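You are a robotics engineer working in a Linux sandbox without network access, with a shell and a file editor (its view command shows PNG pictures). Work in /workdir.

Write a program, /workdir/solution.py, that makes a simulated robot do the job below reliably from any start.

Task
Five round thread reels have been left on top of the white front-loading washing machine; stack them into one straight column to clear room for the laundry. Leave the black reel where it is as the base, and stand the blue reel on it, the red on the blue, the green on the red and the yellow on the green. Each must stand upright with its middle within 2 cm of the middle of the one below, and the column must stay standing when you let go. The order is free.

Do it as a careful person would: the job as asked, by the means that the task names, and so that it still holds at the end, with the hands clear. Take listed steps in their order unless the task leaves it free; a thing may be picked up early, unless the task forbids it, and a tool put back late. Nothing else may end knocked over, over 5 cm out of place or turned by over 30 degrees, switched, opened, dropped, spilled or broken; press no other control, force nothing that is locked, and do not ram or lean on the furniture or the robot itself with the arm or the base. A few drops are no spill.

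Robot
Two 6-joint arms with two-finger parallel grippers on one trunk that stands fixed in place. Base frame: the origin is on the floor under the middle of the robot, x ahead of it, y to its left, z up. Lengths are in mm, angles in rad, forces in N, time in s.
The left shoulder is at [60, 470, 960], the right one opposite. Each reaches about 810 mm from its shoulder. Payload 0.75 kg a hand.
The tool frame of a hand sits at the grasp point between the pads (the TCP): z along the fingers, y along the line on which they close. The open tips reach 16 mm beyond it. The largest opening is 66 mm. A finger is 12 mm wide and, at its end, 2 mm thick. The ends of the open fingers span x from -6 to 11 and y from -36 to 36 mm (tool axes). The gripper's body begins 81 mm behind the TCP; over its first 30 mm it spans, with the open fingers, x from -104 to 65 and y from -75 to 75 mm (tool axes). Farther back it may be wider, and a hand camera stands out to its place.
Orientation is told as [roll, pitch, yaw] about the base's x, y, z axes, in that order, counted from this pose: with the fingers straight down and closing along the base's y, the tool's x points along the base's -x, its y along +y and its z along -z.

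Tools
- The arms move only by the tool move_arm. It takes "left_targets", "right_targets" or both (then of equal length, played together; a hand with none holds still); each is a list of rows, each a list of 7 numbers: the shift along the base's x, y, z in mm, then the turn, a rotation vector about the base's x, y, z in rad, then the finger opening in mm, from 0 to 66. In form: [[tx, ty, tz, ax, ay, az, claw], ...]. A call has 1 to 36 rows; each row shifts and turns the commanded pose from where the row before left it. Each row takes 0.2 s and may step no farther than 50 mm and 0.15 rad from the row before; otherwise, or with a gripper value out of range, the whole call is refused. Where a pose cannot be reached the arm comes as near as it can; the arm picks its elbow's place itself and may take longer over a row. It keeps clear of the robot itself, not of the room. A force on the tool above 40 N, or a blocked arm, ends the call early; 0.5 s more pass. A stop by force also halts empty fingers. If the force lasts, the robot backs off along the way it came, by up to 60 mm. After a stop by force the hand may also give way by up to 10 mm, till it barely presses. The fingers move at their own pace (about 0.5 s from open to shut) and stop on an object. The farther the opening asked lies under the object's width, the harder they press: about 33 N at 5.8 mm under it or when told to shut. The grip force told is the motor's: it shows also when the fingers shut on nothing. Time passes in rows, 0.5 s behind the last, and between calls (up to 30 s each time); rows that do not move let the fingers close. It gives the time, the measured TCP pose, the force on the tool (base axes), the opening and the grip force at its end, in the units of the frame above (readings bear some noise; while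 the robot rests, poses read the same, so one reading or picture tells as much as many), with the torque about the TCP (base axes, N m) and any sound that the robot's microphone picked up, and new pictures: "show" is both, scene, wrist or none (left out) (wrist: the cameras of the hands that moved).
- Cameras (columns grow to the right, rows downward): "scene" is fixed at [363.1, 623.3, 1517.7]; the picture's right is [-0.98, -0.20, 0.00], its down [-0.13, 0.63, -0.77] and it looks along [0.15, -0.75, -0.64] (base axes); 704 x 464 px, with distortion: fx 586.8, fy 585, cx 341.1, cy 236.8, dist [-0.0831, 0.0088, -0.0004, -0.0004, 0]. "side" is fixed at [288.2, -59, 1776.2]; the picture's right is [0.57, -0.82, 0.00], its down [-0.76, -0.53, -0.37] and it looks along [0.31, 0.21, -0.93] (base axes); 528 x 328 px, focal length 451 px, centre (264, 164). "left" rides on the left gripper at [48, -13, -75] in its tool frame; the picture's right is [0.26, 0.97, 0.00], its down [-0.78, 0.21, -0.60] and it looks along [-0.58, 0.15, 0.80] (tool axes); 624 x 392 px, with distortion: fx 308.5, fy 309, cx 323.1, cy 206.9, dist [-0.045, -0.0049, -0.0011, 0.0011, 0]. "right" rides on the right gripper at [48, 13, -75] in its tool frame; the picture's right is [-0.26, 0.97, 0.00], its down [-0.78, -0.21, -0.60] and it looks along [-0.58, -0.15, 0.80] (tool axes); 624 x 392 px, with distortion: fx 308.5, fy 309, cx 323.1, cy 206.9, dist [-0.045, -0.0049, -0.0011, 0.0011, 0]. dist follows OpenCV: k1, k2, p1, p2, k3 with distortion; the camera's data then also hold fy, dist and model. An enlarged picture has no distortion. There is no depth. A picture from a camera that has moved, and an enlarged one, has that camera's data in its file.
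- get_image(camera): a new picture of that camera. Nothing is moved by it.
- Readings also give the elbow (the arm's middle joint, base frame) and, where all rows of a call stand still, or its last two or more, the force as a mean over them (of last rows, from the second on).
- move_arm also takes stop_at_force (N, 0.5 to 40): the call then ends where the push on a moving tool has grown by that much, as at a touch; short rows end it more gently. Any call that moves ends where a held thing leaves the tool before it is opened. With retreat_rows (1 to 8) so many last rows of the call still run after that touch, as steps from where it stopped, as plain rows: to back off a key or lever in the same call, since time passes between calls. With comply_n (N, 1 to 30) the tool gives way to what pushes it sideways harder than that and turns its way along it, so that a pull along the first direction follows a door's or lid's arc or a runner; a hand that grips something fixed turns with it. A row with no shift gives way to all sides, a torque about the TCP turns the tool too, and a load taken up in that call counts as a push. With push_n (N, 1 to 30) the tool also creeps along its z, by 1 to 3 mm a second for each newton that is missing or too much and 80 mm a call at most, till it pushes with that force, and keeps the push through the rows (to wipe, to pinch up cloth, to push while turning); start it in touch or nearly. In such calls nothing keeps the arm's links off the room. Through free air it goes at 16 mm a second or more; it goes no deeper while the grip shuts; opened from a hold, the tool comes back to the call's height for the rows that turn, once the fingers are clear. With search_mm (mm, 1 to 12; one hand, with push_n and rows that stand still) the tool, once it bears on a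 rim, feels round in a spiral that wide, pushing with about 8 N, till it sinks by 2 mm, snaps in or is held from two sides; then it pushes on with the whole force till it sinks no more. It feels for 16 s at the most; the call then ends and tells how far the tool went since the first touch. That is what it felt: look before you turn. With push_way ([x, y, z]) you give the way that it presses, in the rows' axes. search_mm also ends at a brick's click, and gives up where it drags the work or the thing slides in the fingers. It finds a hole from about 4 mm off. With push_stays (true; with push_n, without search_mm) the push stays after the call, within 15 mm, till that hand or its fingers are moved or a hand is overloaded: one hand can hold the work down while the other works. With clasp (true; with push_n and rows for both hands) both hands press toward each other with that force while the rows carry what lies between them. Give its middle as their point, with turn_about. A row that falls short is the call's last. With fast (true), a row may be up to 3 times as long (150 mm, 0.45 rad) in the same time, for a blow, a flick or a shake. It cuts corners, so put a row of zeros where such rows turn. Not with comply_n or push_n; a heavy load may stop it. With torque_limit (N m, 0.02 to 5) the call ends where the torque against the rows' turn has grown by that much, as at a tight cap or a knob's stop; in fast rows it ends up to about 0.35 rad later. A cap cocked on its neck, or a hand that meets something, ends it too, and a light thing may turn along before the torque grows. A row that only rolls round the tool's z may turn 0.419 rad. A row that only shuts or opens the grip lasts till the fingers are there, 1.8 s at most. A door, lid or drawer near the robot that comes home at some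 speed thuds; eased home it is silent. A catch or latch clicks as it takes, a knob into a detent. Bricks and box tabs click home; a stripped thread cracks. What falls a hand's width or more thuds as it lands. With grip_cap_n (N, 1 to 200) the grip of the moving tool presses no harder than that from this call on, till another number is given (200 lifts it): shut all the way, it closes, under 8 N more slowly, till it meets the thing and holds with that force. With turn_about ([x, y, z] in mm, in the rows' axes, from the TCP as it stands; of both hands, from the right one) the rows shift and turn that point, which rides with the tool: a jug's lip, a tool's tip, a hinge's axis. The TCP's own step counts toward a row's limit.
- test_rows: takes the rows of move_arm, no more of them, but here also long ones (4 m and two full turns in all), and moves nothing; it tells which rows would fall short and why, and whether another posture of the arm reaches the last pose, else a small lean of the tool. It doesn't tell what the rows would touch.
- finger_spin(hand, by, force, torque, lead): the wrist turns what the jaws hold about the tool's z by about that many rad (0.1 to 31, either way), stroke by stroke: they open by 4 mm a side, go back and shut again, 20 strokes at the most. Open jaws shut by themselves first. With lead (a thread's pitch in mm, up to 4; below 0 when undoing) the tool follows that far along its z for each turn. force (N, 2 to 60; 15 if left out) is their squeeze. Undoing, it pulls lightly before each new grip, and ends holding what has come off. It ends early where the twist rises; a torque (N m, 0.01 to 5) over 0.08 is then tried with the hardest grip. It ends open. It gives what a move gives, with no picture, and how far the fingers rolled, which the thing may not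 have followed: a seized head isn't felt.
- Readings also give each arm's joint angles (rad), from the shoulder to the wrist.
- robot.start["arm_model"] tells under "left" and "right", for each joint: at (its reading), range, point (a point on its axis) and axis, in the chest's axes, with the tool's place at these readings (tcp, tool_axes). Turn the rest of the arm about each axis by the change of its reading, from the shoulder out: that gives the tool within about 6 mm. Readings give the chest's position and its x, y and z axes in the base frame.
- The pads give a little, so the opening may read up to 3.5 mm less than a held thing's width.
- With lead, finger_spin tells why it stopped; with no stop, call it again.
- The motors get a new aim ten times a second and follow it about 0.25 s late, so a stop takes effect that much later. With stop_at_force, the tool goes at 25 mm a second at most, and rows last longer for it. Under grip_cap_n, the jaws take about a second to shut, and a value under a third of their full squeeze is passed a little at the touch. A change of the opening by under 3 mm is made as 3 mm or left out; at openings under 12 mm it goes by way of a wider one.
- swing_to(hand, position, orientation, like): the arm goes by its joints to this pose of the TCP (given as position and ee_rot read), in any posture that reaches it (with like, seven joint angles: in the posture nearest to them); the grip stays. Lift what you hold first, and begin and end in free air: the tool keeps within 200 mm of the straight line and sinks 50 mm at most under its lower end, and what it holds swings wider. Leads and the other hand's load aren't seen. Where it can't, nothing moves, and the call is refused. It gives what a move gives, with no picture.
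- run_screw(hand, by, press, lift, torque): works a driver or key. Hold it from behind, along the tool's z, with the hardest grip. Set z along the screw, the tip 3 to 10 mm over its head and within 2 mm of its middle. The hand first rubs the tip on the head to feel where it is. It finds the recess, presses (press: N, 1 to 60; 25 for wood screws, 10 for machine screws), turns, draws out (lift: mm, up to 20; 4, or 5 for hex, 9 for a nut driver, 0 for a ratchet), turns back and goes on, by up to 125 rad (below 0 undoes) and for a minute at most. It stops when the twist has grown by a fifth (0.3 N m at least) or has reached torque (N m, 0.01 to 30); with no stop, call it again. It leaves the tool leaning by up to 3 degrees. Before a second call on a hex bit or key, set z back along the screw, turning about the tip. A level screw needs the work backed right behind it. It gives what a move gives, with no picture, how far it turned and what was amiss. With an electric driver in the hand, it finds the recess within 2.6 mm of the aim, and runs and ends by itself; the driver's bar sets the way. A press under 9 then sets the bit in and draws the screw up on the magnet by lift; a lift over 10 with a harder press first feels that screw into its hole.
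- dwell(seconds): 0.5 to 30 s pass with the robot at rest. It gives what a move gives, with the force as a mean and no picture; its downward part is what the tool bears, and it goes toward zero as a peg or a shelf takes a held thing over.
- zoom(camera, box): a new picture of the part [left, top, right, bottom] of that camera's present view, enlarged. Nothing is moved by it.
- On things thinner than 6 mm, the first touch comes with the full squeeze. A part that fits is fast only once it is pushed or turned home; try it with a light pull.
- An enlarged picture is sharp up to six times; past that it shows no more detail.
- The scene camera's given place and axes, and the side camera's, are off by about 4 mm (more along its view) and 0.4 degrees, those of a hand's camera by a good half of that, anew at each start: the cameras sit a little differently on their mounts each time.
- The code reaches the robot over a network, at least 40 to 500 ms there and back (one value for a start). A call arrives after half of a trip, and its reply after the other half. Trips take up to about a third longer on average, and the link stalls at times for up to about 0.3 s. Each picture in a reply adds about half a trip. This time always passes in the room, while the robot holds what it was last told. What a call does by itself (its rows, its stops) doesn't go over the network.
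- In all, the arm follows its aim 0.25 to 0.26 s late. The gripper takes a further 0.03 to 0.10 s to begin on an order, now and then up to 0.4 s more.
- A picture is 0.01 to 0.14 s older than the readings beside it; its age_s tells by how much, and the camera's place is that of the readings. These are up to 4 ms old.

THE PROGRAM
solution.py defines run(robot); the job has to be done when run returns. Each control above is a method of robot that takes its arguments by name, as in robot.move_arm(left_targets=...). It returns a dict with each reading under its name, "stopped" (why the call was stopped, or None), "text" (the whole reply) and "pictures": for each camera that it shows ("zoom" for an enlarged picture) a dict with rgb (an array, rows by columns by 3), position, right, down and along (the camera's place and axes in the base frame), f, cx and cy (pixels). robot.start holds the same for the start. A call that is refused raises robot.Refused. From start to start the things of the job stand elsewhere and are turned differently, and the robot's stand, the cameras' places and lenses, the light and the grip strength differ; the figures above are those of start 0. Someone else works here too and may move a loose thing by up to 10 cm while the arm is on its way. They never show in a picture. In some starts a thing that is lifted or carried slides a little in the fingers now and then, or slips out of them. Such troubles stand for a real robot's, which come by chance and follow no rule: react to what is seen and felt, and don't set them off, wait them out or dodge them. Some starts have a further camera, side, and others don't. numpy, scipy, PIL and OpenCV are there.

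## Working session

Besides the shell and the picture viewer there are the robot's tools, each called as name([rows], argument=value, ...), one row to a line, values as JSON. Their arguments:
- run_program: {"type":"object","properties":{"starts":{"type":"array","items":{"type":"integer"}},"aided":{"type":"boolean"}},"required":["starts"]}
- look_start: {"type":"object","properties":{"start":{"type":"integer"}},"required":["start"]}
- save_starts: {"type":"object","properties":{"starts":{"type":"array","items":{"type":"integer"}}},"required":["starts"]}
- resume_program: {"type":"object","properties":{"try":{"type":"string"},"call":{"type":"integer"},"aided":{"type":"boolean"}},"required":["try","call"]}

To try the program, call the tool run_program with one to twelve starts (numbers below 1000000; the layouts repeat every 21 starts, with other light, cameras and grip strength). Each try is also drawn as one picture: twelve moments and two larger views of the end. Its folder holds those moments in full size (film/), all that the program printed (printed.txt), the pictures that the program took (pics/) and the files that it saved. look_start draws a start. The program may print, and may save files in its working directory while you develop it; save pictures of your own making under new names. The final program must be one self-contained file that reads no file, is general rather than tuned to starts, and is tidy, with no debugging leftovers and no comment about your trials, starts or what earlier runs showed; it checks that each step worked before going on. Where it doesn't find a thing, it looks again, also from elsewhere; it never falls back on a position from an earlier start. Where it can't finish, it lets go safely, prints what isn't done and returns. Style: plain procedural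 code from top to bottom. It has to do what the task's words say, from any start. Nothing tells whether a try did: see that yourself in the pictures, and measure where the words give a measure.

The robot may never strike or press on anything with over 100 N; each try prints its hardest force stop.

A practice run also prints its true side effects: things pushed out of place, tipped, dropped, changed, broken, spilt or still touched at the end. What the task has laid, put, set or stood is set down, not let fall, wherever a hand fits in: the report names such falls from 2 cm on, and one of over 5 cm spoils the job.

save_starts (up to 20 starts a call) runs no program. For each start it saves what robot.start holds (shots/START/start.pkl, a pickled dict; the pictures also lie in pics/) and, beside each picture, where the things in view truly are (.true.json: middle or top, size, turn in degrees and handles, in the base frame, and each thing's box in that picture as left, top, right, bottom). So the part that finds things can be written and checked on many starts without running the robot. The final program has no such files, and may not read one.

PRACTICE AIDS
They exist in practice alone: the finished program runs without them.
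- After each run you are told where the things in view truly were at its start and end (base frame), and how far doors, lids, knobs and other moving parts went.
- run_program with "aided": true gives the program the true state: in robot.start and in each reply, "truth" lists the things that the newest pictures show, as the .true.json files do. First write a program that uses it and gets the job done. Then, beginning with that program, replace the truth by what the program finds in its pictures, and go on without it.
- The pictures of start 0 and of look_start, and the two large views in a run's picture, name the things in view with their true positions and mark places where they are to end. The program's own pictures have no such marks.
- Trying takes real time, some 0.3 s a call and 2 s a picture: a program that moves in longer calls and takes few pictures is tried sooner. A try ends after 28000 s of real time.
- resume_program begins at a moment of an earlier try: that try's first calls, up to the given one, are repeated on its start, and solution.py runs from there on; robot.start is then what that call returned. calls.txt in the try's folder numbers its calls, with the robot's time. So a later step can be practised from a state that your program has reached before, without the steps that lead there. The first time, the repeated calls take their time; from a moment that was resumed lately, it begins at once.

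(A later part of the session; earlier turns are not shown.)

```bash
cd /workdir && cat build.sh && wc -l src/*.py && cat src/1_head.py src/2_vision.py
```

```text
#!/bin/sh
cd /workdir; cat src/1_head.py src/2_vision.py src/3_arm.py src/4_plan.py src/5_job.py > solution.py
[ -n "$2" ] && cat "$2" >> solution.py
[ "$1" = debug ] && cat src/debug.py >> solution.py
python3 -c "import ast;ast.parse(open('/workdir/solution.py').read())"
   81 src/1_head.py
  204 src/2_vision.py
  182 src/3_arm.py
  273 src/4_plan.py
  442 src/5_job.py
  103 src/debug.py
 1285 total
"""Stack five thread reels into one column: black (left in place), blue, red, green, yellow.

The fixed camera finds the reels. The hand's camera guides each grasp, and measures the held
reel against the one below while it is set down. Lengths are in mm, angles in rad.
"""
import itertools

import cv2
import numpy as np
from numpy.lib.stride_tricks import sliding_window_view
from scipy.optimize import least_squares
from scipy.spatial import Delaunay
from scipy.spatial.transform import Rotation

ORDER = ("black", "blue", "red", "green", "yellow")
HUES = {"blue": (222, 20), "red": (358, 15), "green": (118, 30), "yellow": (46, 10), "cork": (30, 7)}

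# A reel is a faceted roll of thread between two white flanges.
HEIGHT, FLANGE, THREAD, THREAD_HALF, FACETS = 55.0, 16.0, 14.4, 24.5, 14
CORK_RADIUS, CORK_HEIGHT = 14.0, 30.0
OUTLINE_POINTS = 24                             # on each side and each end of a reel's thread
ON_END = np.arange(4 * OUTLINE_POINTS) // OUTLINE_POINTS % 2
BLUR_LOSS = np.array([0.4, 0.25])               # pixels that blur takes off the thread's sides and ends, give or take as much

# The space in front of the robot in which things are sought.
SPACE_X, SPACE_Y, SPACE_Z = (300, 900), (-480, 480), (700, 1050)

# Joints: waist, shoulder, elbow, forearm roll, wrist bend, wrist spin. A joint rests off its command
# by its sag and trails it by its friction, so commands are sent ahead by as much.
SAG = np.array([0, 23, -4, 0, -2, 0]) * 1e-3
FRICTION = np.array([1.2, 17, 4, 2, 3.5, 1]) * 1e-3
LEAD_LIMIT = np.array([12, 45, 28, 20, 20, 20]) * 1e-3
JOINTS_LOW = np.array([-2.9, 0.19, 0.22, -3.0, 0.16, -3.0])     # clear of the stops and of a straight elbow or wrist
JOINTS_HIGH = np.array([2.9, 3.0, 2.6, 3.0, 2.15, 3.0])
STRETCHED, ELBOW_STEP = 1.15, 0.14      # under this bend the elbow moves in steps, in turns with the shoulder

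PITCHES = np.radians(np.arange(20, 56, 5))      # slants of the fingers below the level
SWINGS = np.radians(np.arange(-60, 61, 10))     # turns of the fingers off the arm's direction
LEANS = np.radians(np.arange(0, 15, 2))         # of a reel that is set down at the end of the arm's reach
ROOMY = 24.0                                    # a clearance that needs no more
OPEN_WIDE, OPEN_TO_PICK, OPEN_LOW = 66.0, 58.0, 46.0     # the last for a lying reel, close over the top
RETREAT = (80.0, 48.0)                          # up and back, to get the fingers clear of a reel
HAND_CAMERA = np.array([48.0, 0.0, -75.0])      # its place in the tool frame, seen from the side
HOVER = 8.0                                     # height over its place at which a reel is lined up
ROUNDS = 20                                     # tries at taking a reel, in all

UP = np.array([0.0, 0.0, 1.0])


class Setback(Exception):
    """A step did not work as planned; the robot backs off and looks again."""


# ---------------------------------------------------------------- geometry

def unit(vector):
    return vector / np.linalg.norm(vector, axis=-1, keepdims=True)


def heading(angle):
    return np.array([np.cos(angle), np.sin(angle), 0.0])


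def rotation(vector):
    return Rotation.from_rotvec(vector).as_matrix()


def turn_between(start, end):
    """The smallest rotation that takes one unit vector to another."""
    normal = np.cross(start, end)
    sine = np.linalg.norm(normal)
    return rotation(normal * np.arctan2(sine, start @ end) / max(sine, 1e-9))


def grid(*ranges):
    return np.stack(np.meshgrid(*ranges, indexing="ij"), -1).reshape(-1, len(ranges)).astype(float)


def ramp(value, zero, one):
    return np.clip((value - zero) / (one - zero), 0, 1)


# ---------------------------------------------------------------- pictures

def project(picture, points):
    """The pixels (column, row) of points in the base frame."""
    offset = points - picture["position"]
    depth = np.maximum(offset @ picture["along"], 1.0)
    x, y = offset @ picture["right"] / depth, offset @ picture["down"] / depth
    if picture.get("dist") is not None:
        k1, k2, p1, p2, k3 = picture["dist"][:5]
        r2 = np.minimum(x * x + y * y, 2.0)
        radial = 1 + r2 * (k1 + r2 * (k2 + r2 * k3))
        x, y = (x * radial + 2 * p1 * x * y + p2 * (r2 + 2 * x * x),
                y * radial + 2 * p2 * x * y + p1 * (r2 + 2 * y * y))
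    focal_y = picture.get("fy") or picture["f"]
    return np.stack([picture["cx"] + picture["f"] * x, picture["cy"] + focal_y * y], -1) - 0.5


def at_height(picture, point, height):
    """The point at this height that the camera sees in the same direction."""
    eye = picture["position"]
    return eye + (point - eye) * (height - eye[2]) / (point[2] - eye[2])


def in_view(image, pixels, margin=0):
    return ((pixels >= margin) & (pixels <= np.array(image.shape[1::-1]) - 1 - margin)).all(-1)


def look_up(image, pixels):
    """The image's values at the nearest pixels."""
    index = np.clip(pixels + 0.5, 0, np.array(image.shape[1::-1]) - 1).astype(int)
    return image[index[..., 1], index[..., 0]]


def colour_mask(picture, colour):
    """How well each pixel has the colour, from 0 to 1, with the picture's pale parts taken as white."""
    smooth = np.exp(cv2.GaussianBlur(np.log(picture["rgb"].astype(np.float32) + 8), (0, 0), 0.7)) - 8
    pixels = smooth[::3, ::3].reshape(-1, 3)
    white = np.maximum(np.median(pixels[pixels.min(1) >= np.percentile(pixels.min(1), 80)], axis=0), 60)
    hue, saturation, brightness = cv2.split(cv2.cvtColor(np.maximum(smooth, 0) / white, cv2.COLOR_RGB2HSV))
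    if colour == "black":
        return ramp(brightness, 0.42, 0.28) * ramp(saturation * brightness, 0.14, 0.08)
    if colour == "white":
        return ramp(brightness, 0.3, 0.45) * ramp(saturation, 0.35, 0.25)
    middle, width = HUES[colour]
    off = np.abs((hue - middle + 180) % 360 - 180)
    return (ramp(off, width + 8, width) * ramp(saturation, 0.22, 0.4)
            * ramp(saturation * brightness, 0.03, 0.07))


def reel_points(eye, centres, axis, places, overhang=0.0):
    """Points given as (toward the eye, sideways, along the axis), for reels at these centres.
    With an overhang, they crowd into the part of the thread that the nearer flange does not hide."""
    sideways = unit(np.cross(axis, eye - centres))
    toward = np.cross(sideways, axis)
    slope = ((eye - centres) @ axis) / ((eye - centres) * toward).sum(-1)
    hidden = np.clip(overhang * slope[..., None], -30, 30)
    heights = places[:, 2] * (1 - np.abs(hidden) / (2 * THREAD_HALF)) - hidden / 2
    return (centres[..., None, :] + places[:, :1] * toward[..., None, :]
            + places[:, 1:2] * sideways[..., None, :] + heights[..., None] * axis)


def match_reels(picture, mask, centres, axis):
    """For each centre: how well a reel there has the colour inside its outline and not outside."""
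    eye, arc = picture["position"], np.linspace(-0.9, 0.9, 5)
    inside = np.array([THREAD * heading(a) + h * UP for a in arc for h in np.linspace(-21, 21, 7)])
    outside = np.array([[0, side * 18, h] for side in (-1, 1) for h in np.linspace(-21, 21, 7)]
                       + [FLANGE * heading(a) + h * UP for a in arc for h in (-27, 27)])
    scores = np.zeros(len(centres))
    pixels = project(picture, reel_points(eye, centres, axis, inside[[14, 17, 20]], 3.0))
    likely = np.flatnonzero((look_up(mask, pixels) * in_view(mask, pixels)).max(1) > 0.5)
    for places, overhang, sign in ((inside, 3.0, 1), (outside, 0.0, -1)):
        pixels = project(picture, reel_points(eye, centres[likely], axis, places, overhang))
        seen = in_view(mask, pixels)
        scores[likely] += sign * (look_up(mask, pixels) * seen).sum(1) / (seen.sum(1) + 1)
        likely = likely[scores[likely] > 0.3]
    return scores


def outline(eye, centre, axis, spin):
    """Points on the visible edge of a reel's thread, each with a neighbour along that edge
    and one outside of it. spin is the angle from the eye's direction to a corner of the facets."""
    count, facet = OUTLINE_POINTS, 2 * np.pi / FACETS
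    height = (eye - centre) @ axis
    distance = np.linalg.norm(eye - centre - height * axis)
    corners = spin + facet * np.arange(FACETS)
    bearings = np.sin(corners) / (distance - THREAD * np.cos(corners))
    along, arc = np.linspace(-22, 22, count), np.linspace(-1.1, 1.1, count)
    flats = np.cos(facet / 2) / np.cos((arc - spin) % facet - facet / 2)
    points, tangents, outward = [], [], []
    for sign in (-1, 1):
        corner = corners[np.argmax(sign * bearings)]
        points.append(np.outer(along, UP) + THREAD * heading(corner))
        tangents.append(np.tile(UP, (count, 1)))
        outward.append(np.tile([0, sign, 0], (count, 1)))
        radius = flats * (FLANGE if sign * height > THREAD_HALF else THREAD)
        points.append(np.c_[radius * np.cos(arc), radius * np.sin(arc), np.full(count, sign * THREAD_HALF)])
        tangents.append(np.c_[-np.sin(arc), np.cos(arc), np.zeros(count)])
        outward.append(np.tile(sign * UP, (count, 1)))
    points = np.vstack(points)
    places = np.vstack([points, points + 0.3 * np.vstack(tangents), points + 0.3 * np.vstack(outward)])
    overhang = np.tile(np.repeat([7.0, 0.0], count), 6) * (abs(height) > THREAD_HALF)
    return reel_points(eye, centre, axis, places, overhang).reshape(3, -1, 3)


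def find_edges(picture, mask, shape, reach, scale):
    """Where the thread ends, within reach pixels across the outline: pixels, normals, which were found.
    That is the first sharp step outward. Thread in shade is merely dark, and its sides have a pale sheen."""
    pixels, ahead, outside = project(picture, shape)
    normals = unit((ahead - pixels)[:, ::-1] * [1, -1])
    normals *= np.sign((normals * (outside - pixels)).sum(1, keepdims=True))
    sheen = int(5 * scale)
    steps = np.arange(-np.ceil(reach) - 4 - sheen / 2, np.ceil(reach) + 4.1, 0.5)
    probes = (pixels[:, None] + steps[:, None] * normals[:, None]).astype(np.float32)
    colours, coloured = (cv2.remap(image.astype(np.float32), probes, None, cv2.INTER_LINEAR,
                                   borderMode=cv2.BORDER_REPLICATE) for image in (picture["rgb"], mask))
    grey = colours.min(2)
    level = np.median(grey[coloured > 0.5]) if (coloured > 0.5).any() else 0
    thread = sliding_window_view(((coloured > 0.3) | (grey < 1.4 * level + 24))[:, :-12], sheen + 5, axis=1)
    by_thread = np.where(ON_END[:, None], thread[:, :, -5:].any(2), thread.any(2))
    step, slope = (np.linalg.norm(colours[:, span:] - colours[:, :-span], axis=2)[:, sheen:] for span in (4, 16))
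    before, peak, after = step[:, 5:-7], step[:, 6:-6], step[:, 7:-5]
    sharp = by_thread & (peak == sliding_window_view(step[:, 3:-3], 7, axis=1).max(2)) & (peak > 0.33 * slope)
    sharp &= peak > np.maximum(18, 0.3 * (peak * sharp).max(1, keepdims=True))
    nudge = np.clip(0.25 * (before - after) / np.minimum(before - 2 * peak + after, -1e-6), -0.5, 0.5)
    first = sharp.argmax(1)
    edges = pixels + (steps[first + 8 + sheen] + nudge[np.arange(len(pixels)), first])[:, None] * normals
    has_colour = (coloured > 0.5).any(1).mean() > 0.1
    return edges, normals, in_view(mask, edges, 3) & sharp.any(1) & has_colour


def fit_reel(picture, mask, start, axis, expected, spread, tilt_spread):
    """Fit the reel's outline to the picture, beginning at start. What the picture leaves open is
    taken from the expected centre and the given axis, within the spreads.
    Gives the centre, the axis, the share of the visible outline that fits and the share that is visible."""
    eye = picture["position"]
    scale = picture["f"] / max((start - eye) @ picture["along"], 30)
    sideways = unit(np.cross(axis, eye - start))
    tilts = np.array([sideways, np.cross(sideways, axis)])

    def shape(state):
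        return outline(eye, state[:3], unit(axis + state[3:5] @ tilts), state[5])

    def distances(state, edges, normals):
        return ((project(picture, shape(state)[0]) - edges) * normals).sum(1) - state[6 + ON_END]

    def misses(state, edges, normals, found, softness):
        miss = distances(state, edges, normals)[found] / softness
        return np.r_[np.sign(miss) * np.sqrt(np.log1p(miss ** 2)) * min(softness, 0.7),
                     (state[:3] - expected) / spread, state[3:5] / tilt_spread, state[6:] / BLUR_LOSS - 1]

    def solve(state, edge_data, softness):
        return least_squares(misses, state, args=(*edge_data, softness), max_nfev=12,
                             x_scale=[1, 1, 1, 0.02, 0.02, 0.1, 0.3, 0.3], diff_step=1e-6)

    state = np.r_[start, 0, 0, 0.1, BLUR_LOSS]      # centre, two tilts, spin of the facets, loss by blur
    for reach in (5.0, 2.5, 1.2):
        edge_data = find_edges(picture, mask, shape(state), max(reach * scale, 2), scale)
        state = solve(state, edge_data, max(0.3 * reach * scale, 0.6)).x
    edge_data = find_edges(picture, mask, shape(state), max(0.8 * scale, 2), scale)
    spins = 0.05 + np.arange(4) * np.pi / (2 * FACETS)
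    state = min((solve(np.r_[state[:5], spin, state[6:]], edge_data, 0.5) for spin in spins), key=lambda s: s.cost).x
    edges, normals, found = find_edges(picture, mask, shape(state), max(1.5 * scale, 3), scale)
    visible = in_view(mask, project(picture, shape(state)[0]), 3)
    fits = found & (np.abs(distances(state, edges, normals)) < max(0.3 * scale, 0.7))
    return state[:3], unit(axis + state[3:5] @ tilts), fits.sum() / max(visible.sum(), 16), visible.mean()


def reel_candidates(picture, colour, heights, axes, step):
    """The few places, at these heights and with these axes, that look most like the reel."""
    mask = colour_mask(picture, colour)
    centres = grid(np.arange(*SPACE_X, step), np.arange(*SPACE_Y, step), heights)
    pixels = project(picture, centres)
    near = cv2.dilate(mask, np.ones((21, 21), np.uint8))
    centres = centres[in_view(mask, pixels) & (look_up(near, pixels) > 0.5)]
    if not len(centres):
        return []
    pixels = project(picture, centres)
    scores = np.array([match_reels(picture, mask, centres, axis) for axis in axes])
    candidates = []
    while scores.max() > 0.4 and len(candidates) < 3:
        which, best = np.unravel_index(scores.argmax(), scores.shape)
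        candidates.append((scores[which, best], centres[best], axes[which]))
        size = picture["f"] * HEIGHT / np.linalg.norm(centres[best] - picture["position"])
        scores[:, np.linalg.norm(pixels - pixels[best], axis=1) < 0.6 * size] = 0
    return candidates


def cork_in(picture, top, others):
    """The middle of the cork that stands on the white top, or None. others: middles of things that are not it."""
    mask, white = colour_mask(picture, "cork"), colour_mask(picture, "white")
    centres = grid(np.arange(*SPACE_X, 3), np.arange(*SPACE_Y, 3), [top + CORK_HEIGHT / 2])
    pixels = project(picture, centres)
    centres = centres[in_view(mask, pixels) & (look_up(mask, pixels) > 0.5)]
    for other in others:
        sight_line = unit(other - picture["position"])
        centres = centres[np.linalg.norm(np.cross(centres - other, sight_line), axis=1) > 36]
    ring = np.array([np.cos(a) * picture["right"] + np.sin(a) * picture["down"]
                     for a in np.linspace(0, 2 * np.pi, 12, endpoint=False)])
    inner, outer = (project(picture, centres[:, None] + radius * ring) for radius in (7, 22))
    scores = look_up(mask, inner).mean(1) - look_up(mask, outer).mean(1)
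    scores *= look_up(white, outer).mean(1) > 0.45
    return centres[scores.argmax()] if len(scores) and scores.max() > 0.8 else None
```

```bash
cd /workdir && cat src/3_arm.py src/4_plan.py
```

```text
# ---------------------------------------------------------------- arms
# A pose is (position, rotation matrix) of the TCP. The arm reads its pose some millimetres and
# degrees off; "shift" and "tilt" take a reading to the room, as the hand's camera last found them.

def new_arm(start, name):
    model = start["arm_model"][name]
    shoulder, elbow, wrist = (np.array(model["point"][i]) for i in (1, 3, 5))
    arm = {"name": name, "shoulder": shoulder + start["chest position"],
           "upper": np.linalg.norm(elbow - shoulder), "fore": np.linalg.norm(wrist - elbow),
           "hand": np.linalg.norm(model["tcp"] - wrist), "shift": np.zeros(3), "tilt": np.eye(3),
           "grip": OPEN_WIDE, "held": None, "away": False, "way": np.zeros(6), "failed": []}
    take_reading(arm, start)
    arm["home"], arm["aim"] = arm["read"], pose_at(arm, arm["joints"] + SAG / 2)
    return arm


def take_reading(arm, reply):
    name = arm["name"]
    turn = Rotation.from_euler("xyz", reply[name + "_ee_rot"]).as_matrix() @ np.diag([-1.0, 1.0, -1.0])
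    arm["read"] = (np.array(reply[name + "_position"]), turn)
    arm["joints"] = joints_for(arm, arm["read"])
    arm["opening"] = reply[name + "_opening"]


def in_room(arm, pose):
    return pose[0] + arm["shift"], arm["tilt"] @ pose[1]


def as_read(arm, pose):
    return pose[0] - arm["shift"], arm["tilt"].T @ pose[1]


def hand_pose(arm):
    return in_room(arm, arm["read"])


def wrist_from_shoulder(arm, pose):
    return pose[0] - arm["hand"] * pose[1][:, 2] - arm["shoulder"]


def forearm_frame(joints):
    return Rotation.from_euler("ZY", [joints[0], joints[2] - joints[1]]).as_matrix()


def joints_for(arm, pose):
    """The joint angles for a read pose, elbow up, with the wrist always bent the same way."""
    upper, fore, wrist = arm["upper"], arm["fore"], wrist_from_shoulder(arm, pose)
    distance = np.clip(np.linalg.norm(wrist), 100, upper + fore - 2)
    elbow = np.arccos((distance ** 2 - upper ** 2 - fore ** 2) / (2 * upper * fore))
    rise = np.arcsin(unit(wrist)[2]) + np.arcsin(fore * np.sin(elbow) / distance)
    base = np.array([np.arctan2(wrist[1], wrist[0]), rise, elbow])
    x, y, z = (forearm_frame(base).T @ pose[1]).T
    return np.r_[base, np.arctan2(z[1], -z[2]), np.arccos(np.clip(z[0], -1, 1)), np.arctan2(y[0], -x[0])]


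def joint_margin(joints):
    """How far the joints are from the ends of their safe ranges."""
    return min((joints - JOINTS_LOW).min(), (JOINTS_HIGH - joints).min())


def elbow_at(arm, joints):
    return arm["shoulder"] + arm["upper"] * (np.cos(joints[1]) * heading(joints[0]) + np.sin(joints[1]) * UP)


def pose_at(arm, joints):
    """The read pose at these joint angles."""
    forearm = forearm_frame(joints)
    hand = forearm @ Rotation.from_euler("XYX", joints[3:]).as_matrix()
    return (elbow_at(arm, joints) + arm["fore"] * forearm[:, 0] + arm["hand"] * hand[:, 0],
            hand[:, ::-1] * [-1, 1, 1])


def raised_pose(arm, height, back=0.0):
    """The hand's pose so much higher, and drawn back by so much, or more if the arm would have to stretch."""
    position, turn = hand_pose(arm)
    outward, along = wrist_from_shoulder(arm, arm["read"]), unit(np.cross(turn[:, 1], UP))
    back = max(back, height * min(outward[2] / abs(outward @ along), 0.6))
    return position + height * UP - back * np.sign(outward @ along) * along, turn


def check_motion(arm, reply):
    """See that a motion ran through and that a held reel is still there."""
    take_reading(arm, reply)
    trouble = reply["stopped"] or ("out of reach" in reply["text"] and "out of reach")
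    if trouble:
        arm["aim"], arm["way"] = pose_at(arm, arm["joints"] + SAG), np.zeros(6)
    if arm["held"] and arm["opening"] < THREAD:
        colour, arm["held"] = arm["held"]["colour"], None
        raise Setback(f"the {colour} reel slipped out of the fingers")
    if trouble:
        raise Setback(f"the {arm['name']} arm was stopped: {trouble}")


def send(robot, arm, aims):
    """Take the commanded pose through these read poses, in a row each where the step allows it."""
    rows = []
    for start, end in zip([arm["aim"]] + aims, aims):
        shift, turn = end[0] - start[0], Rotation.from_matrix(end[1] @ start[1].T).as_rotvec()
        count = int(max(np.linalg.norm(shift) / 48, np.linalg.norm(turn) / 0.145)) + 1
        rows += [[*map(float, np.r_[shift, turn] / count), arm["grip"]]] * count
    for first in range(0, len(rows), 36):
        reply = robot.move_arm(**{arm["name"] + "_targets": rows[first:first + 36]})
        arm["aim"], arm["away"] = aims[-1], True
        check_motion(arm, reply)


def swing_home(robot, arm):
    """Swing from near the home pose into it, which sets the commanded pose to a known one."""
    position, orientation, like = ([float(value) for value in robot.start[arm["name"] + key]]
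                                   for key in ("_position", "_ee_rot", "_joint angles"))
    try:
        reply = robot.swing_to(hand=arm["name"], position=position, orientation=orientation, like=like)
    except robot.Refused:
        return
    arm["aim"], arm["way"] = arm["home"], np.zeros(6)
    check_motion(arm, reply)


def set_grip(robot, arm, opening):
    arm["grip"] = float(opening)
    send(robot, arm, [arm["aim"]] * 2)


def stages(arm, joints, goal):
    """The joint angles by which to reach the goal. When a stretched arm draws in or reaches out,
    the friction of shoulder and elbow adds up to a force reading near the limit.
    There they move in turns, the one that raises the hand first."""
    change = goal - joints
    if change[1] * change[2] <= 0 or min(joints[2], goal[2]) > STRETCHED:
        return [goal]
    border = np.clip((STRETCHED - joints[2]) / change[2], 0, 1)
    first, last, lowering = (0, border, 2) if change[2] > 0 else (border, 1, 1)
    count = 1 + int((last - first) * min(2 * abs(change[1]), abs(change[2])) / ELBOW_STEP)
    marks = joints + np.outer(np.linspace(first, last, count + 1), change)
    found = [marks[0]] if first > 0 else []
    for start, end in zip(marks, marks[1:]):
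        position, leaning = pose_at(arm, np.where(np.arange(6) == lowering, start, end))
        turn = pose_at(arm, end)[1]
        found += [joints_for(arm, (position + arm["hand"] * (turn - leaning)[:, 2], turn)), end]
    return found + [goal] if last < 1 else found


def move(robot, arm, poses, pace=14.0):
    """Go through the poses by the joints, pace mm a row, easing into each and leading sag and friction.
    A joint that goes on a little the same way keeps the lead that it has."""
    aims, joints = [], arm["joints"]
    lead = np.clip(joints_for(arm, arm["aim"]) - joints, SAG - LEAD_LIMIT, SAG + LEAD_LIMIT)
    for pose in poses:
        for goal in stages(arm, joints, joints_for(arm, as_read(arm, pose))):
            change = goal - joints
            way = np.sign(change) * (np.abs(change) > 0.0007)
            lead = np.where((way * arm["way"] > 0) & (np.abs(change) < 0.05), lead, SAG + way * FRICTION)
            distance = np.linalg.norm(pose_at(arm, goal)[0] - pose_at(arm, joints)[0])
            count = 2 + int(max(distance / pace, np.abs(change).max() / (0.005 * pace)))
            shares = (1 - np.cos(np.linspace(0, np.pi, count + 1))) / 2
            aims += [pose_at(arm, joints + share * change + lead) for share in shares]
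            joints, arm["way"] = goal, way
    send(robot, arm, aims)


def settle(robot, arm, pose, within):
    """Move to the pose, and again while the reading is not within so many mm of it (in height, twice that)."""
    if joint_margin(joints_for(arm, as_read(arm, pose))) < 0:
        raise Setback(f"the {arm['name']} arm does not reach that pose")
    for _ in range(4):
        move(robot, arm, [pose], pace=8.0)
        if np.linalg.norm((hand_pose(arm)[0] - pose[0]) * [1, 1, 0.5]) < within:
            return


def hand_picture(robot, arm):
    """A new picture of the hand's camera, with the camera's place in the room."""
    reply = robot.get_image(camera=arm["name"])
    picture = dict(reply["pictures"][arm["name"]])
    if arm["name"] + "_position" in reply:
        take_reading(arm, reply)
    picture["position"] = hand_pose(arm)[0] + arm["tilt"] @ (picture["position"] - arm["read"][0])
    for key in ("right", "down", "along"):
        picture[key] = arm["tilt"] @ picture[key]
    return picture


# ---------------------------------------------------------------- planning

def hand_shape(opening):
    """Points on the fingers, their rail, the camera, its mount and the wrist, in the tool frame."""
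    points = []
    for back, side in itertools.product(np.linspace(0, 96, 13), (-1, 1)):
        low, high, thick = max(-6 - 0.3 * back, -28), min(11 + 0.23 * back, 28), min(2 + 0.33 * back, 24)
        points += [[x, side * (opening / 2 + y), 16 - back]
                   for x, y in ((low, 0), (high, 0), (low, thick), (high, thick), ((low + high) / 2, thick))]
    points += [[x, y, z] for x, z in ((45, -72), (56, -76), (65, -88), (56, -100)) for y in (-24, 0, 24)]
    return np.vstack([points, grid((-28, 28), np.linspace(-75, 75, 11), (-81, -110)),
                      grid((-55, -104), (-24, 0, 24), (-104, -148)),
                      grid((-38, 0, 38), (-38, 0, 38), (-140, -170, -200))])


def reel_shape(centre, axis):
    """Points round a reel."""
    around = np.array([FLANGE * heading(a) + h * UP for a in np.arange(12) * np.pi / 6
                       for h in (-HEIGHT / 2, 0, HEIGHT / 2)])
    return centre + around @ turn_between(UP, axis).T


def obstacles(room, arm, without=None):
    """What the arm has to keep clear of, as upright cylinders (x, y, radius, top)."""
    found = [[*cork[:2], radius, room["top"] + CORK_HEIGHT] for cork, radius in room["corks"] or ()]
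    found += [[*hand_pose(other)[0][:2], 80, np.inf] for other in room["arms"] if other is not arm]
    for colour, (centre, axis) in room["reels"].items():
        if colour != without:
            rise = HEIGHT / 2 * abs(axis[2]) + FLANGE * np.hypot(*axis[:2])
            found += [[*(centre + h * axis)[:2], FLANGE, centre[2] + rise] for h in (-22, 0, 22)]
    return np.array(found)


def clearance(arm, joints, shape, things, top):
    """The least distance of the hand and forearm from the things; nearness to the top counts less."""
    position, turn = in_room(arm, pose_at(arm, joints))
    forearm = np.linspace(position - arm["hand"] * turn[:, 2], elbow_at(arm, joints) + arm["shift"], 10)
    points = np.vstack([position + shape @ turn.T, forearm])
    beside = np.linalg.norm(points[:, None, :2] - things[:, :2], axis=2) - things[:, 2]
    above = points[:, None, 2] - things[:, 3]
    gaps = np.where((beside > 0) & (above > 0), np.hypot(beside, above), np.maximum(beside, above)).min(1)
    gaps[-len(forearm):] -= 40
    return min(gaps.min(), 3 * (points[:, 2].min() - top))


def rate(arm, poses, shape, things, top):
    """How good a way through these poses is; -inf where it is out of reach or not clear.
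    A way counts less where it is like one that has failed."""
    path = np.array([joints_for(arm, as_read(arm, pose)) for pose in poses])
    margin = joint_margin(path)
    if margin < 0.03 or np.ptp(path[:, [3, 5]], axis=0).max() > 2.0:
        return -np.inf
    gap = min(clearance(arm, joints, shape, things, top) for joints in np.vstack([path, (path[1:] + path[:-1]) / 2]))
    if gap < 2:
        return -np.inf
    elbow, bend = path[:, [2, 4]].min(0)
    strain = 16 * max(0.8 - elbow, 0) + 22 * max(0.5 - elbow, 0) + 25 * max(0.45 - bend, 0) + 100 * max(0.12 - margin, 0)
    failures = sum(np.linalg.norm(position - poses[-1][0]) < 25 and np.linalg.norm(turn - poses[-1][1]) < 0.21
                   for position, turn in arm["failed"])
    return min(gap, ROOMY) - strain - 7 * failures


def grip_turn(axis, way, pitch):
    """The hand's rotation at a reel: the fingers come along way, slanted toward the reel's foot."""
    z = np.cos(pitch) * way - np.sin(pitch) * axis
    x = -np.sin(pitch) * way - np.cos(pitch) * axis
    return np.column_stack([x, np.cross(z, x), z])


def bearing(arm, point):
    return np.arctan2(*(point - arm["shoulder"])[1::-1])


def is_upright(reel):
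    return abs(reel[1][2]) > 0.95


def grip_rise(pitch):
    """How far above the reel's middle it is gripped, so that the camera stays off the top."""
    return max(0.5, 65 * np.cos(pitch) - 88 * np.sin(pitch) + 12 - HEIGHT / 2)


def pick_poses(reel, axis, way, pitch):
    """From the first look at a reel to the grasp."""
    turn = grip_turn(axis, way, pitch)
    if is_upright(reel):
        grasp, look = reel[0] + grip_rise(pitch) * axis, grip_turn(axis, way, max(pitch, np.radians(48)))
    else:
        grasp, look = reel[0] - (3 + OPEN_LOW / 2 * abs(turn[2, 1])) * way, turn
    return [(grasp - 140 * look[:, 2] + 12 * look[:, 0], look)] + [(grasp - back * turn[:, 2], turn) for back in (65, 25, 0)]


def best_pick(room, arm, colour, reel, pitch):
    """The best rating and poses for taking the reel at this pitch."""
    things, shape = obstacles(room, arm, colour), hand_shape(OPEN_TO_PICK if is_upright(reel) else OPEN_LOW)
    if is_upright(reel):
        ways = [(UP, heading(bearing(arm, reel[0]) + swing), 3 * abs(swing)) for swing in SWINGS]
    else:
        down = unit(reel[1] * reel[1][2] - UP)
        ways = [(sign * reel[1], rotation(roll * reel[1]) @ down, 12 * abs(roll))
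                for sign in (-1, 1) for roll in np.linspace(-0.3, 0.3, 7)]
    options = [(pick_poses(reel, axis, way, pitch), cost) for axis, way, cost in ways]
    return max(((rate(arm, poses, shape, things, room["top"]) - cost, poses) for poses, cost in options),
               key=lambda option: option[0])


def place_pose(held, target, way, lift, back=0.0, left=0.0):
    """The hand's pose with the held reel so far above, behind and to the left of its target.
    The reel stands square to the way, so it leans back a little where that rises."""
    across = unit(np.cross(UP, way))
    axis = np.cross(way, across)
    turn = grip_turn(axis, way, np.arcsin(-held["axis"][2]))
    turn = turn_between(turn @ held["axis"], axis) @ turn
    centre = target + HEIGHT / 2 * (axis - UP) + (lift + FLANGE * way[2]) * UP
    return centre - turn @ held["centre"] - back * np.cross(across, UP) + left * across, turn


def leaning_way(arm, held, target, way):
    """The way, rising no more than the arm needs to get the reel over its target unstretched."""
    for lean in LEANS:
        way = unit(unit(way * [1, 1, 0]) + np.tan(lean) * UP)
        if joints_for(arm, as_read(arm, place_pose(held, target, way, 20)))[2] > 0.42:
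            break
    return way


def place_poses(arm, held, target, way):
    """Three poses from which the hand's camera sees the reel below past the held one, and the way on to the target."""
    pitch, side = np.arcsin(-held["axis"][2]) - way[2], 1 if arm["name"] == "right" else -1
    look_pitch = np.clip(pitch, np.radians(40), np.radians(50))
    position, turn = place_pose(held, target, way, 46 + 220 * (look_pitch - np.radians(40)), 120, 95 * side)
    poses = [(position, rotation((look_pitch - pitch) * np.cross(UP, way)) @ turn)]
    camera = turn @ (HAND_CAMERA - held["centre"])
    for back, beside in ((50, 62), (22, 50)):
        lift = (back + np.hypot(*camera[:2])) * np.tan(pitch - 0.3) - camera[2] - HEIGHT / 2
        poses.append(place_pose(held, target, way, np.clip(lift, -18, 30), back, beside * side))
    return poses + [place_pose(held, target, way, *step) for step in ((26, 22, 50 * side), (20,), (HOVER,))]


def best_place(room, arm, held, target):
    """The best rating and way of approach for standing the held reel at the target."""
    things = obstacles(room, arm, held["colour"])
    things = things[np.linalg.norm(things[:, :2] - target[:2], axis=1) > 20]
    shape = np.vstack([hand_shape(OPEN_TO_PICK), reel_shape(held["centre"], held["axis"])])
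    best = (-np.inf, None)
    for swing in sorted(SWINGS, key=abs):
        way = leaning_way(arm, held, target, heading(bearing(arm, target) + swing))
        cost = 70 * way[2] + 3 * abs(swing)
        if ROOMY - cost > best[0]:
            poses = place_poses(arm, held, target, way)[0 if target[2] > room["top"] + HEIGHT else -2:]
            poses.insert(-1, place_pose(held, target, way, *RETREAT))
            best = max(best, (rate(arm, poses, shape, things, room["top"]) - cost, way), key=lambda option: option[0])
    return best


def best_carry(room, arm, colour, reel, target):
    """The best rating and pick poses for one arm to take the reel to the target."""
    best = (-np.inf, None)
    for pitch in PITCHES:
        pick_rating, poses = best_pick(room, arm, colour, reel, pitch)
        pitch_cost = 14 * abs(pitch - np.radians(46)) + 30 * max(np.radians(30) - pitch, 0)
        if pick_rating - pitch_cost > best[0]:
            axis = np.array([-np.cos(pitch), 0, -np.sin(pitch)])
            held = {"colour": colour, "axis": axis, "centre": -grip_rise(pitch) * axis}
            rating = min(pick_rating, best_place(room, arm, held, target)[0]) - pitch_cost
            best = max(best, (rating, poses), key=lambda option: option[0])
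    return best


def free_spots(room, colour):
    """Free places on the top, among where the reels stood at first, the easiest for both arms first."""
    spots = grid(np.arange(*SPACE_X, 15), np.arange(*SPACE_Y, 15), [room["top"] + HEIGHT / 2])
    spots = spots[room["ground"].find_simplex(spots[:, :2]) >= 0]
    things = obstacles(room, room["arms"][0], colour)
    free = (np.linalg.norm(spots[:, None, :2] - things[:, :2], axis=2) - things[:, 2]).min(1)
    far = np.max([np.linalg.norm(spots - arm["shoulder"], axis=1) for arm in room["arms"]], axis=0)
    chosen = []
    for spot in spots[np.argsort(far - 3 * np.minimum(free, 90))]:
        if all(np.linalg.norm(spot - other) > 35 for other in chosen):
            chosen.append(spot)
    return chosen[:6]


def place_in_column(room, level):
    """Where the reel of this level belongs: on the one below, which may still have to be stacked."""
    below = room["reels"].get(ORDER[level - 1]) if level else None
    stands = below is not None and np.linalg.norm(below[0] - room["base"] - (level - 1) * HEIGHT * UP) < HEIGHT / 2
    return below[0] + HEIGHT * UP if stands else room["base"] + level * HEIGHT * UP


def grown(room, height):
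    """The room as it will be when the column is so many reels high."""
    column = {ORDER[level]: (place_in_column(room, level), UP) for level in range(height)}
    return dict(room, reels={**room["reels"], **column})


def best_plan(plans):
    """A plan is (rating, pick poses, arm, colour, spot); with no spot the reel goes to its place in the column."""
    return max([(-np.inf,)] + plans, key=lambda plan: plan[0])


def plan_direct(room, colour, reel):
    target = place_in_column(room, ORDER.index(colour))
    return best_plan([(*best_carry(room, arm, colour, reel, target), arm, colour, None) for arm in room["arms"]])


def plan_relay(room, colour):
    """The best plan to stand the reel on a free spot, from which it can be stacked when its turn comes."""
    best, later = best_plan([]), grown(room, ORDER.index(colour))
    for spot in free_spots(room, colour):
        onward = plan_direct(later, colour, (spot, UP))[0]
        for arm in room["arms"] if onward - 7 > best[0] else ():
            rating, poses = best_carry(room, arm, colour, room["reels"][colour], spot)
            best = best_plan([best, (min(rating, onward) - 7, poses, arm, colour, spot)])
    return best


def plan_reel(room, colour):
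    direct = plan_direct(room, colour, room["reels"][colour])
    return direct if direct[0] > 10 else best_plan([direct, plan_relay(room, colour)])


def ease_of_pick(room, colour):
    return max(best_pick(room, arm, colour, room["reels"][colour], pitch)[0]
               for arm in room["arms"] for pitch in PITCHES[2::2])


def plan_next(room, level):
    """The plan for this level's reel. Before it comes a reel that the column is about to wall in,
    or one that stands in the way."""
    waiting = [colour for colour in ORDER[level + 1:] if colour in room["reels"]]
    for colour in waiting:
        final = ease_of_pick(grown(room, ORDER.index(colour)), colour)
        if final < 12 and ease_of_pick(grown(room, level + 1), colour) < min(ease_of_pick(room, colour) - 3, 14):
            plan = plan_relay(room, colour)
            if plan[0] + 4 > final:
                return plan
    best = plan_reel(room, ORDER[level])
    for colour in waiting if best[0] < 0 else ():
        cleared = dict(room, reels={other: reel for other, reel in room["reels"].items() if other != colour})
        if plan_reel(cleared, ORDER[level])[0] > best[0] + 5:
            best = best_plan([best, plan_relay(room, colour)])
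    if best[0] == -np.inf:
        raise Setback(f"no clear grasp reaches the {ORDER[level]} reel")
    return best


def gaps_along(room, arm, path):
    """The clearance of the arm and its load at these joint angles, allowing for its sag on the way."""
    things, shape, held = obstacles(room, arm) + [0, 0, 0, 12], hand_shape(arm["grip"]), arm["held"]
    if held:
        shape = np.vstack([shape, reel_shape(held["centre"], held["axis"])])
    return np.array([clearance(arm, joints, shape, things, room["top"]) for joints in path])


def travel(robot, room, arm, pose):
    """Go to a pose by a short clear way, drawing the hand in and up on the way where needed."""
    best = (np.inf, [])
    for inward, lift in itertools.product((0, 60, 120, 180), (0, 50, 100)):
        ends = [(p - inward * heading(bearing(arm, p)) + lift * UP, turn) for p, turn in (hand_pose(arm), pose)]
        for vias in (ends[:1], ends[1:], ends) if inward or lift else ([],):
            detour = len(vias) * (inward + lift + 30) / 300
            goals = [joints_for(arm, as_read(arm, step)) for step in vias + [pose]]
            if detour > best[0] or any(joint_margin(joints) < 0.1 for joints in goals[:-1]):
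                continue
            path = [arm["joints"]]
            for joints in goals:
                count = 2 + int(np.abs((joints - path[-1]) * [3, 3, 2, 1, 1, 0.5]).max() / 0.08)
                path += list(np.linspace(path[-1], joints, count)[1:])
            risk = np.exp((ROOMY - gaps_along(room, arm, path)) / 6).sum()
            best = min(best, (risk + detour, vias), key=lambda route: route[0])
    move(robot, arm, best[1] + [pose], pace=20.0)
```

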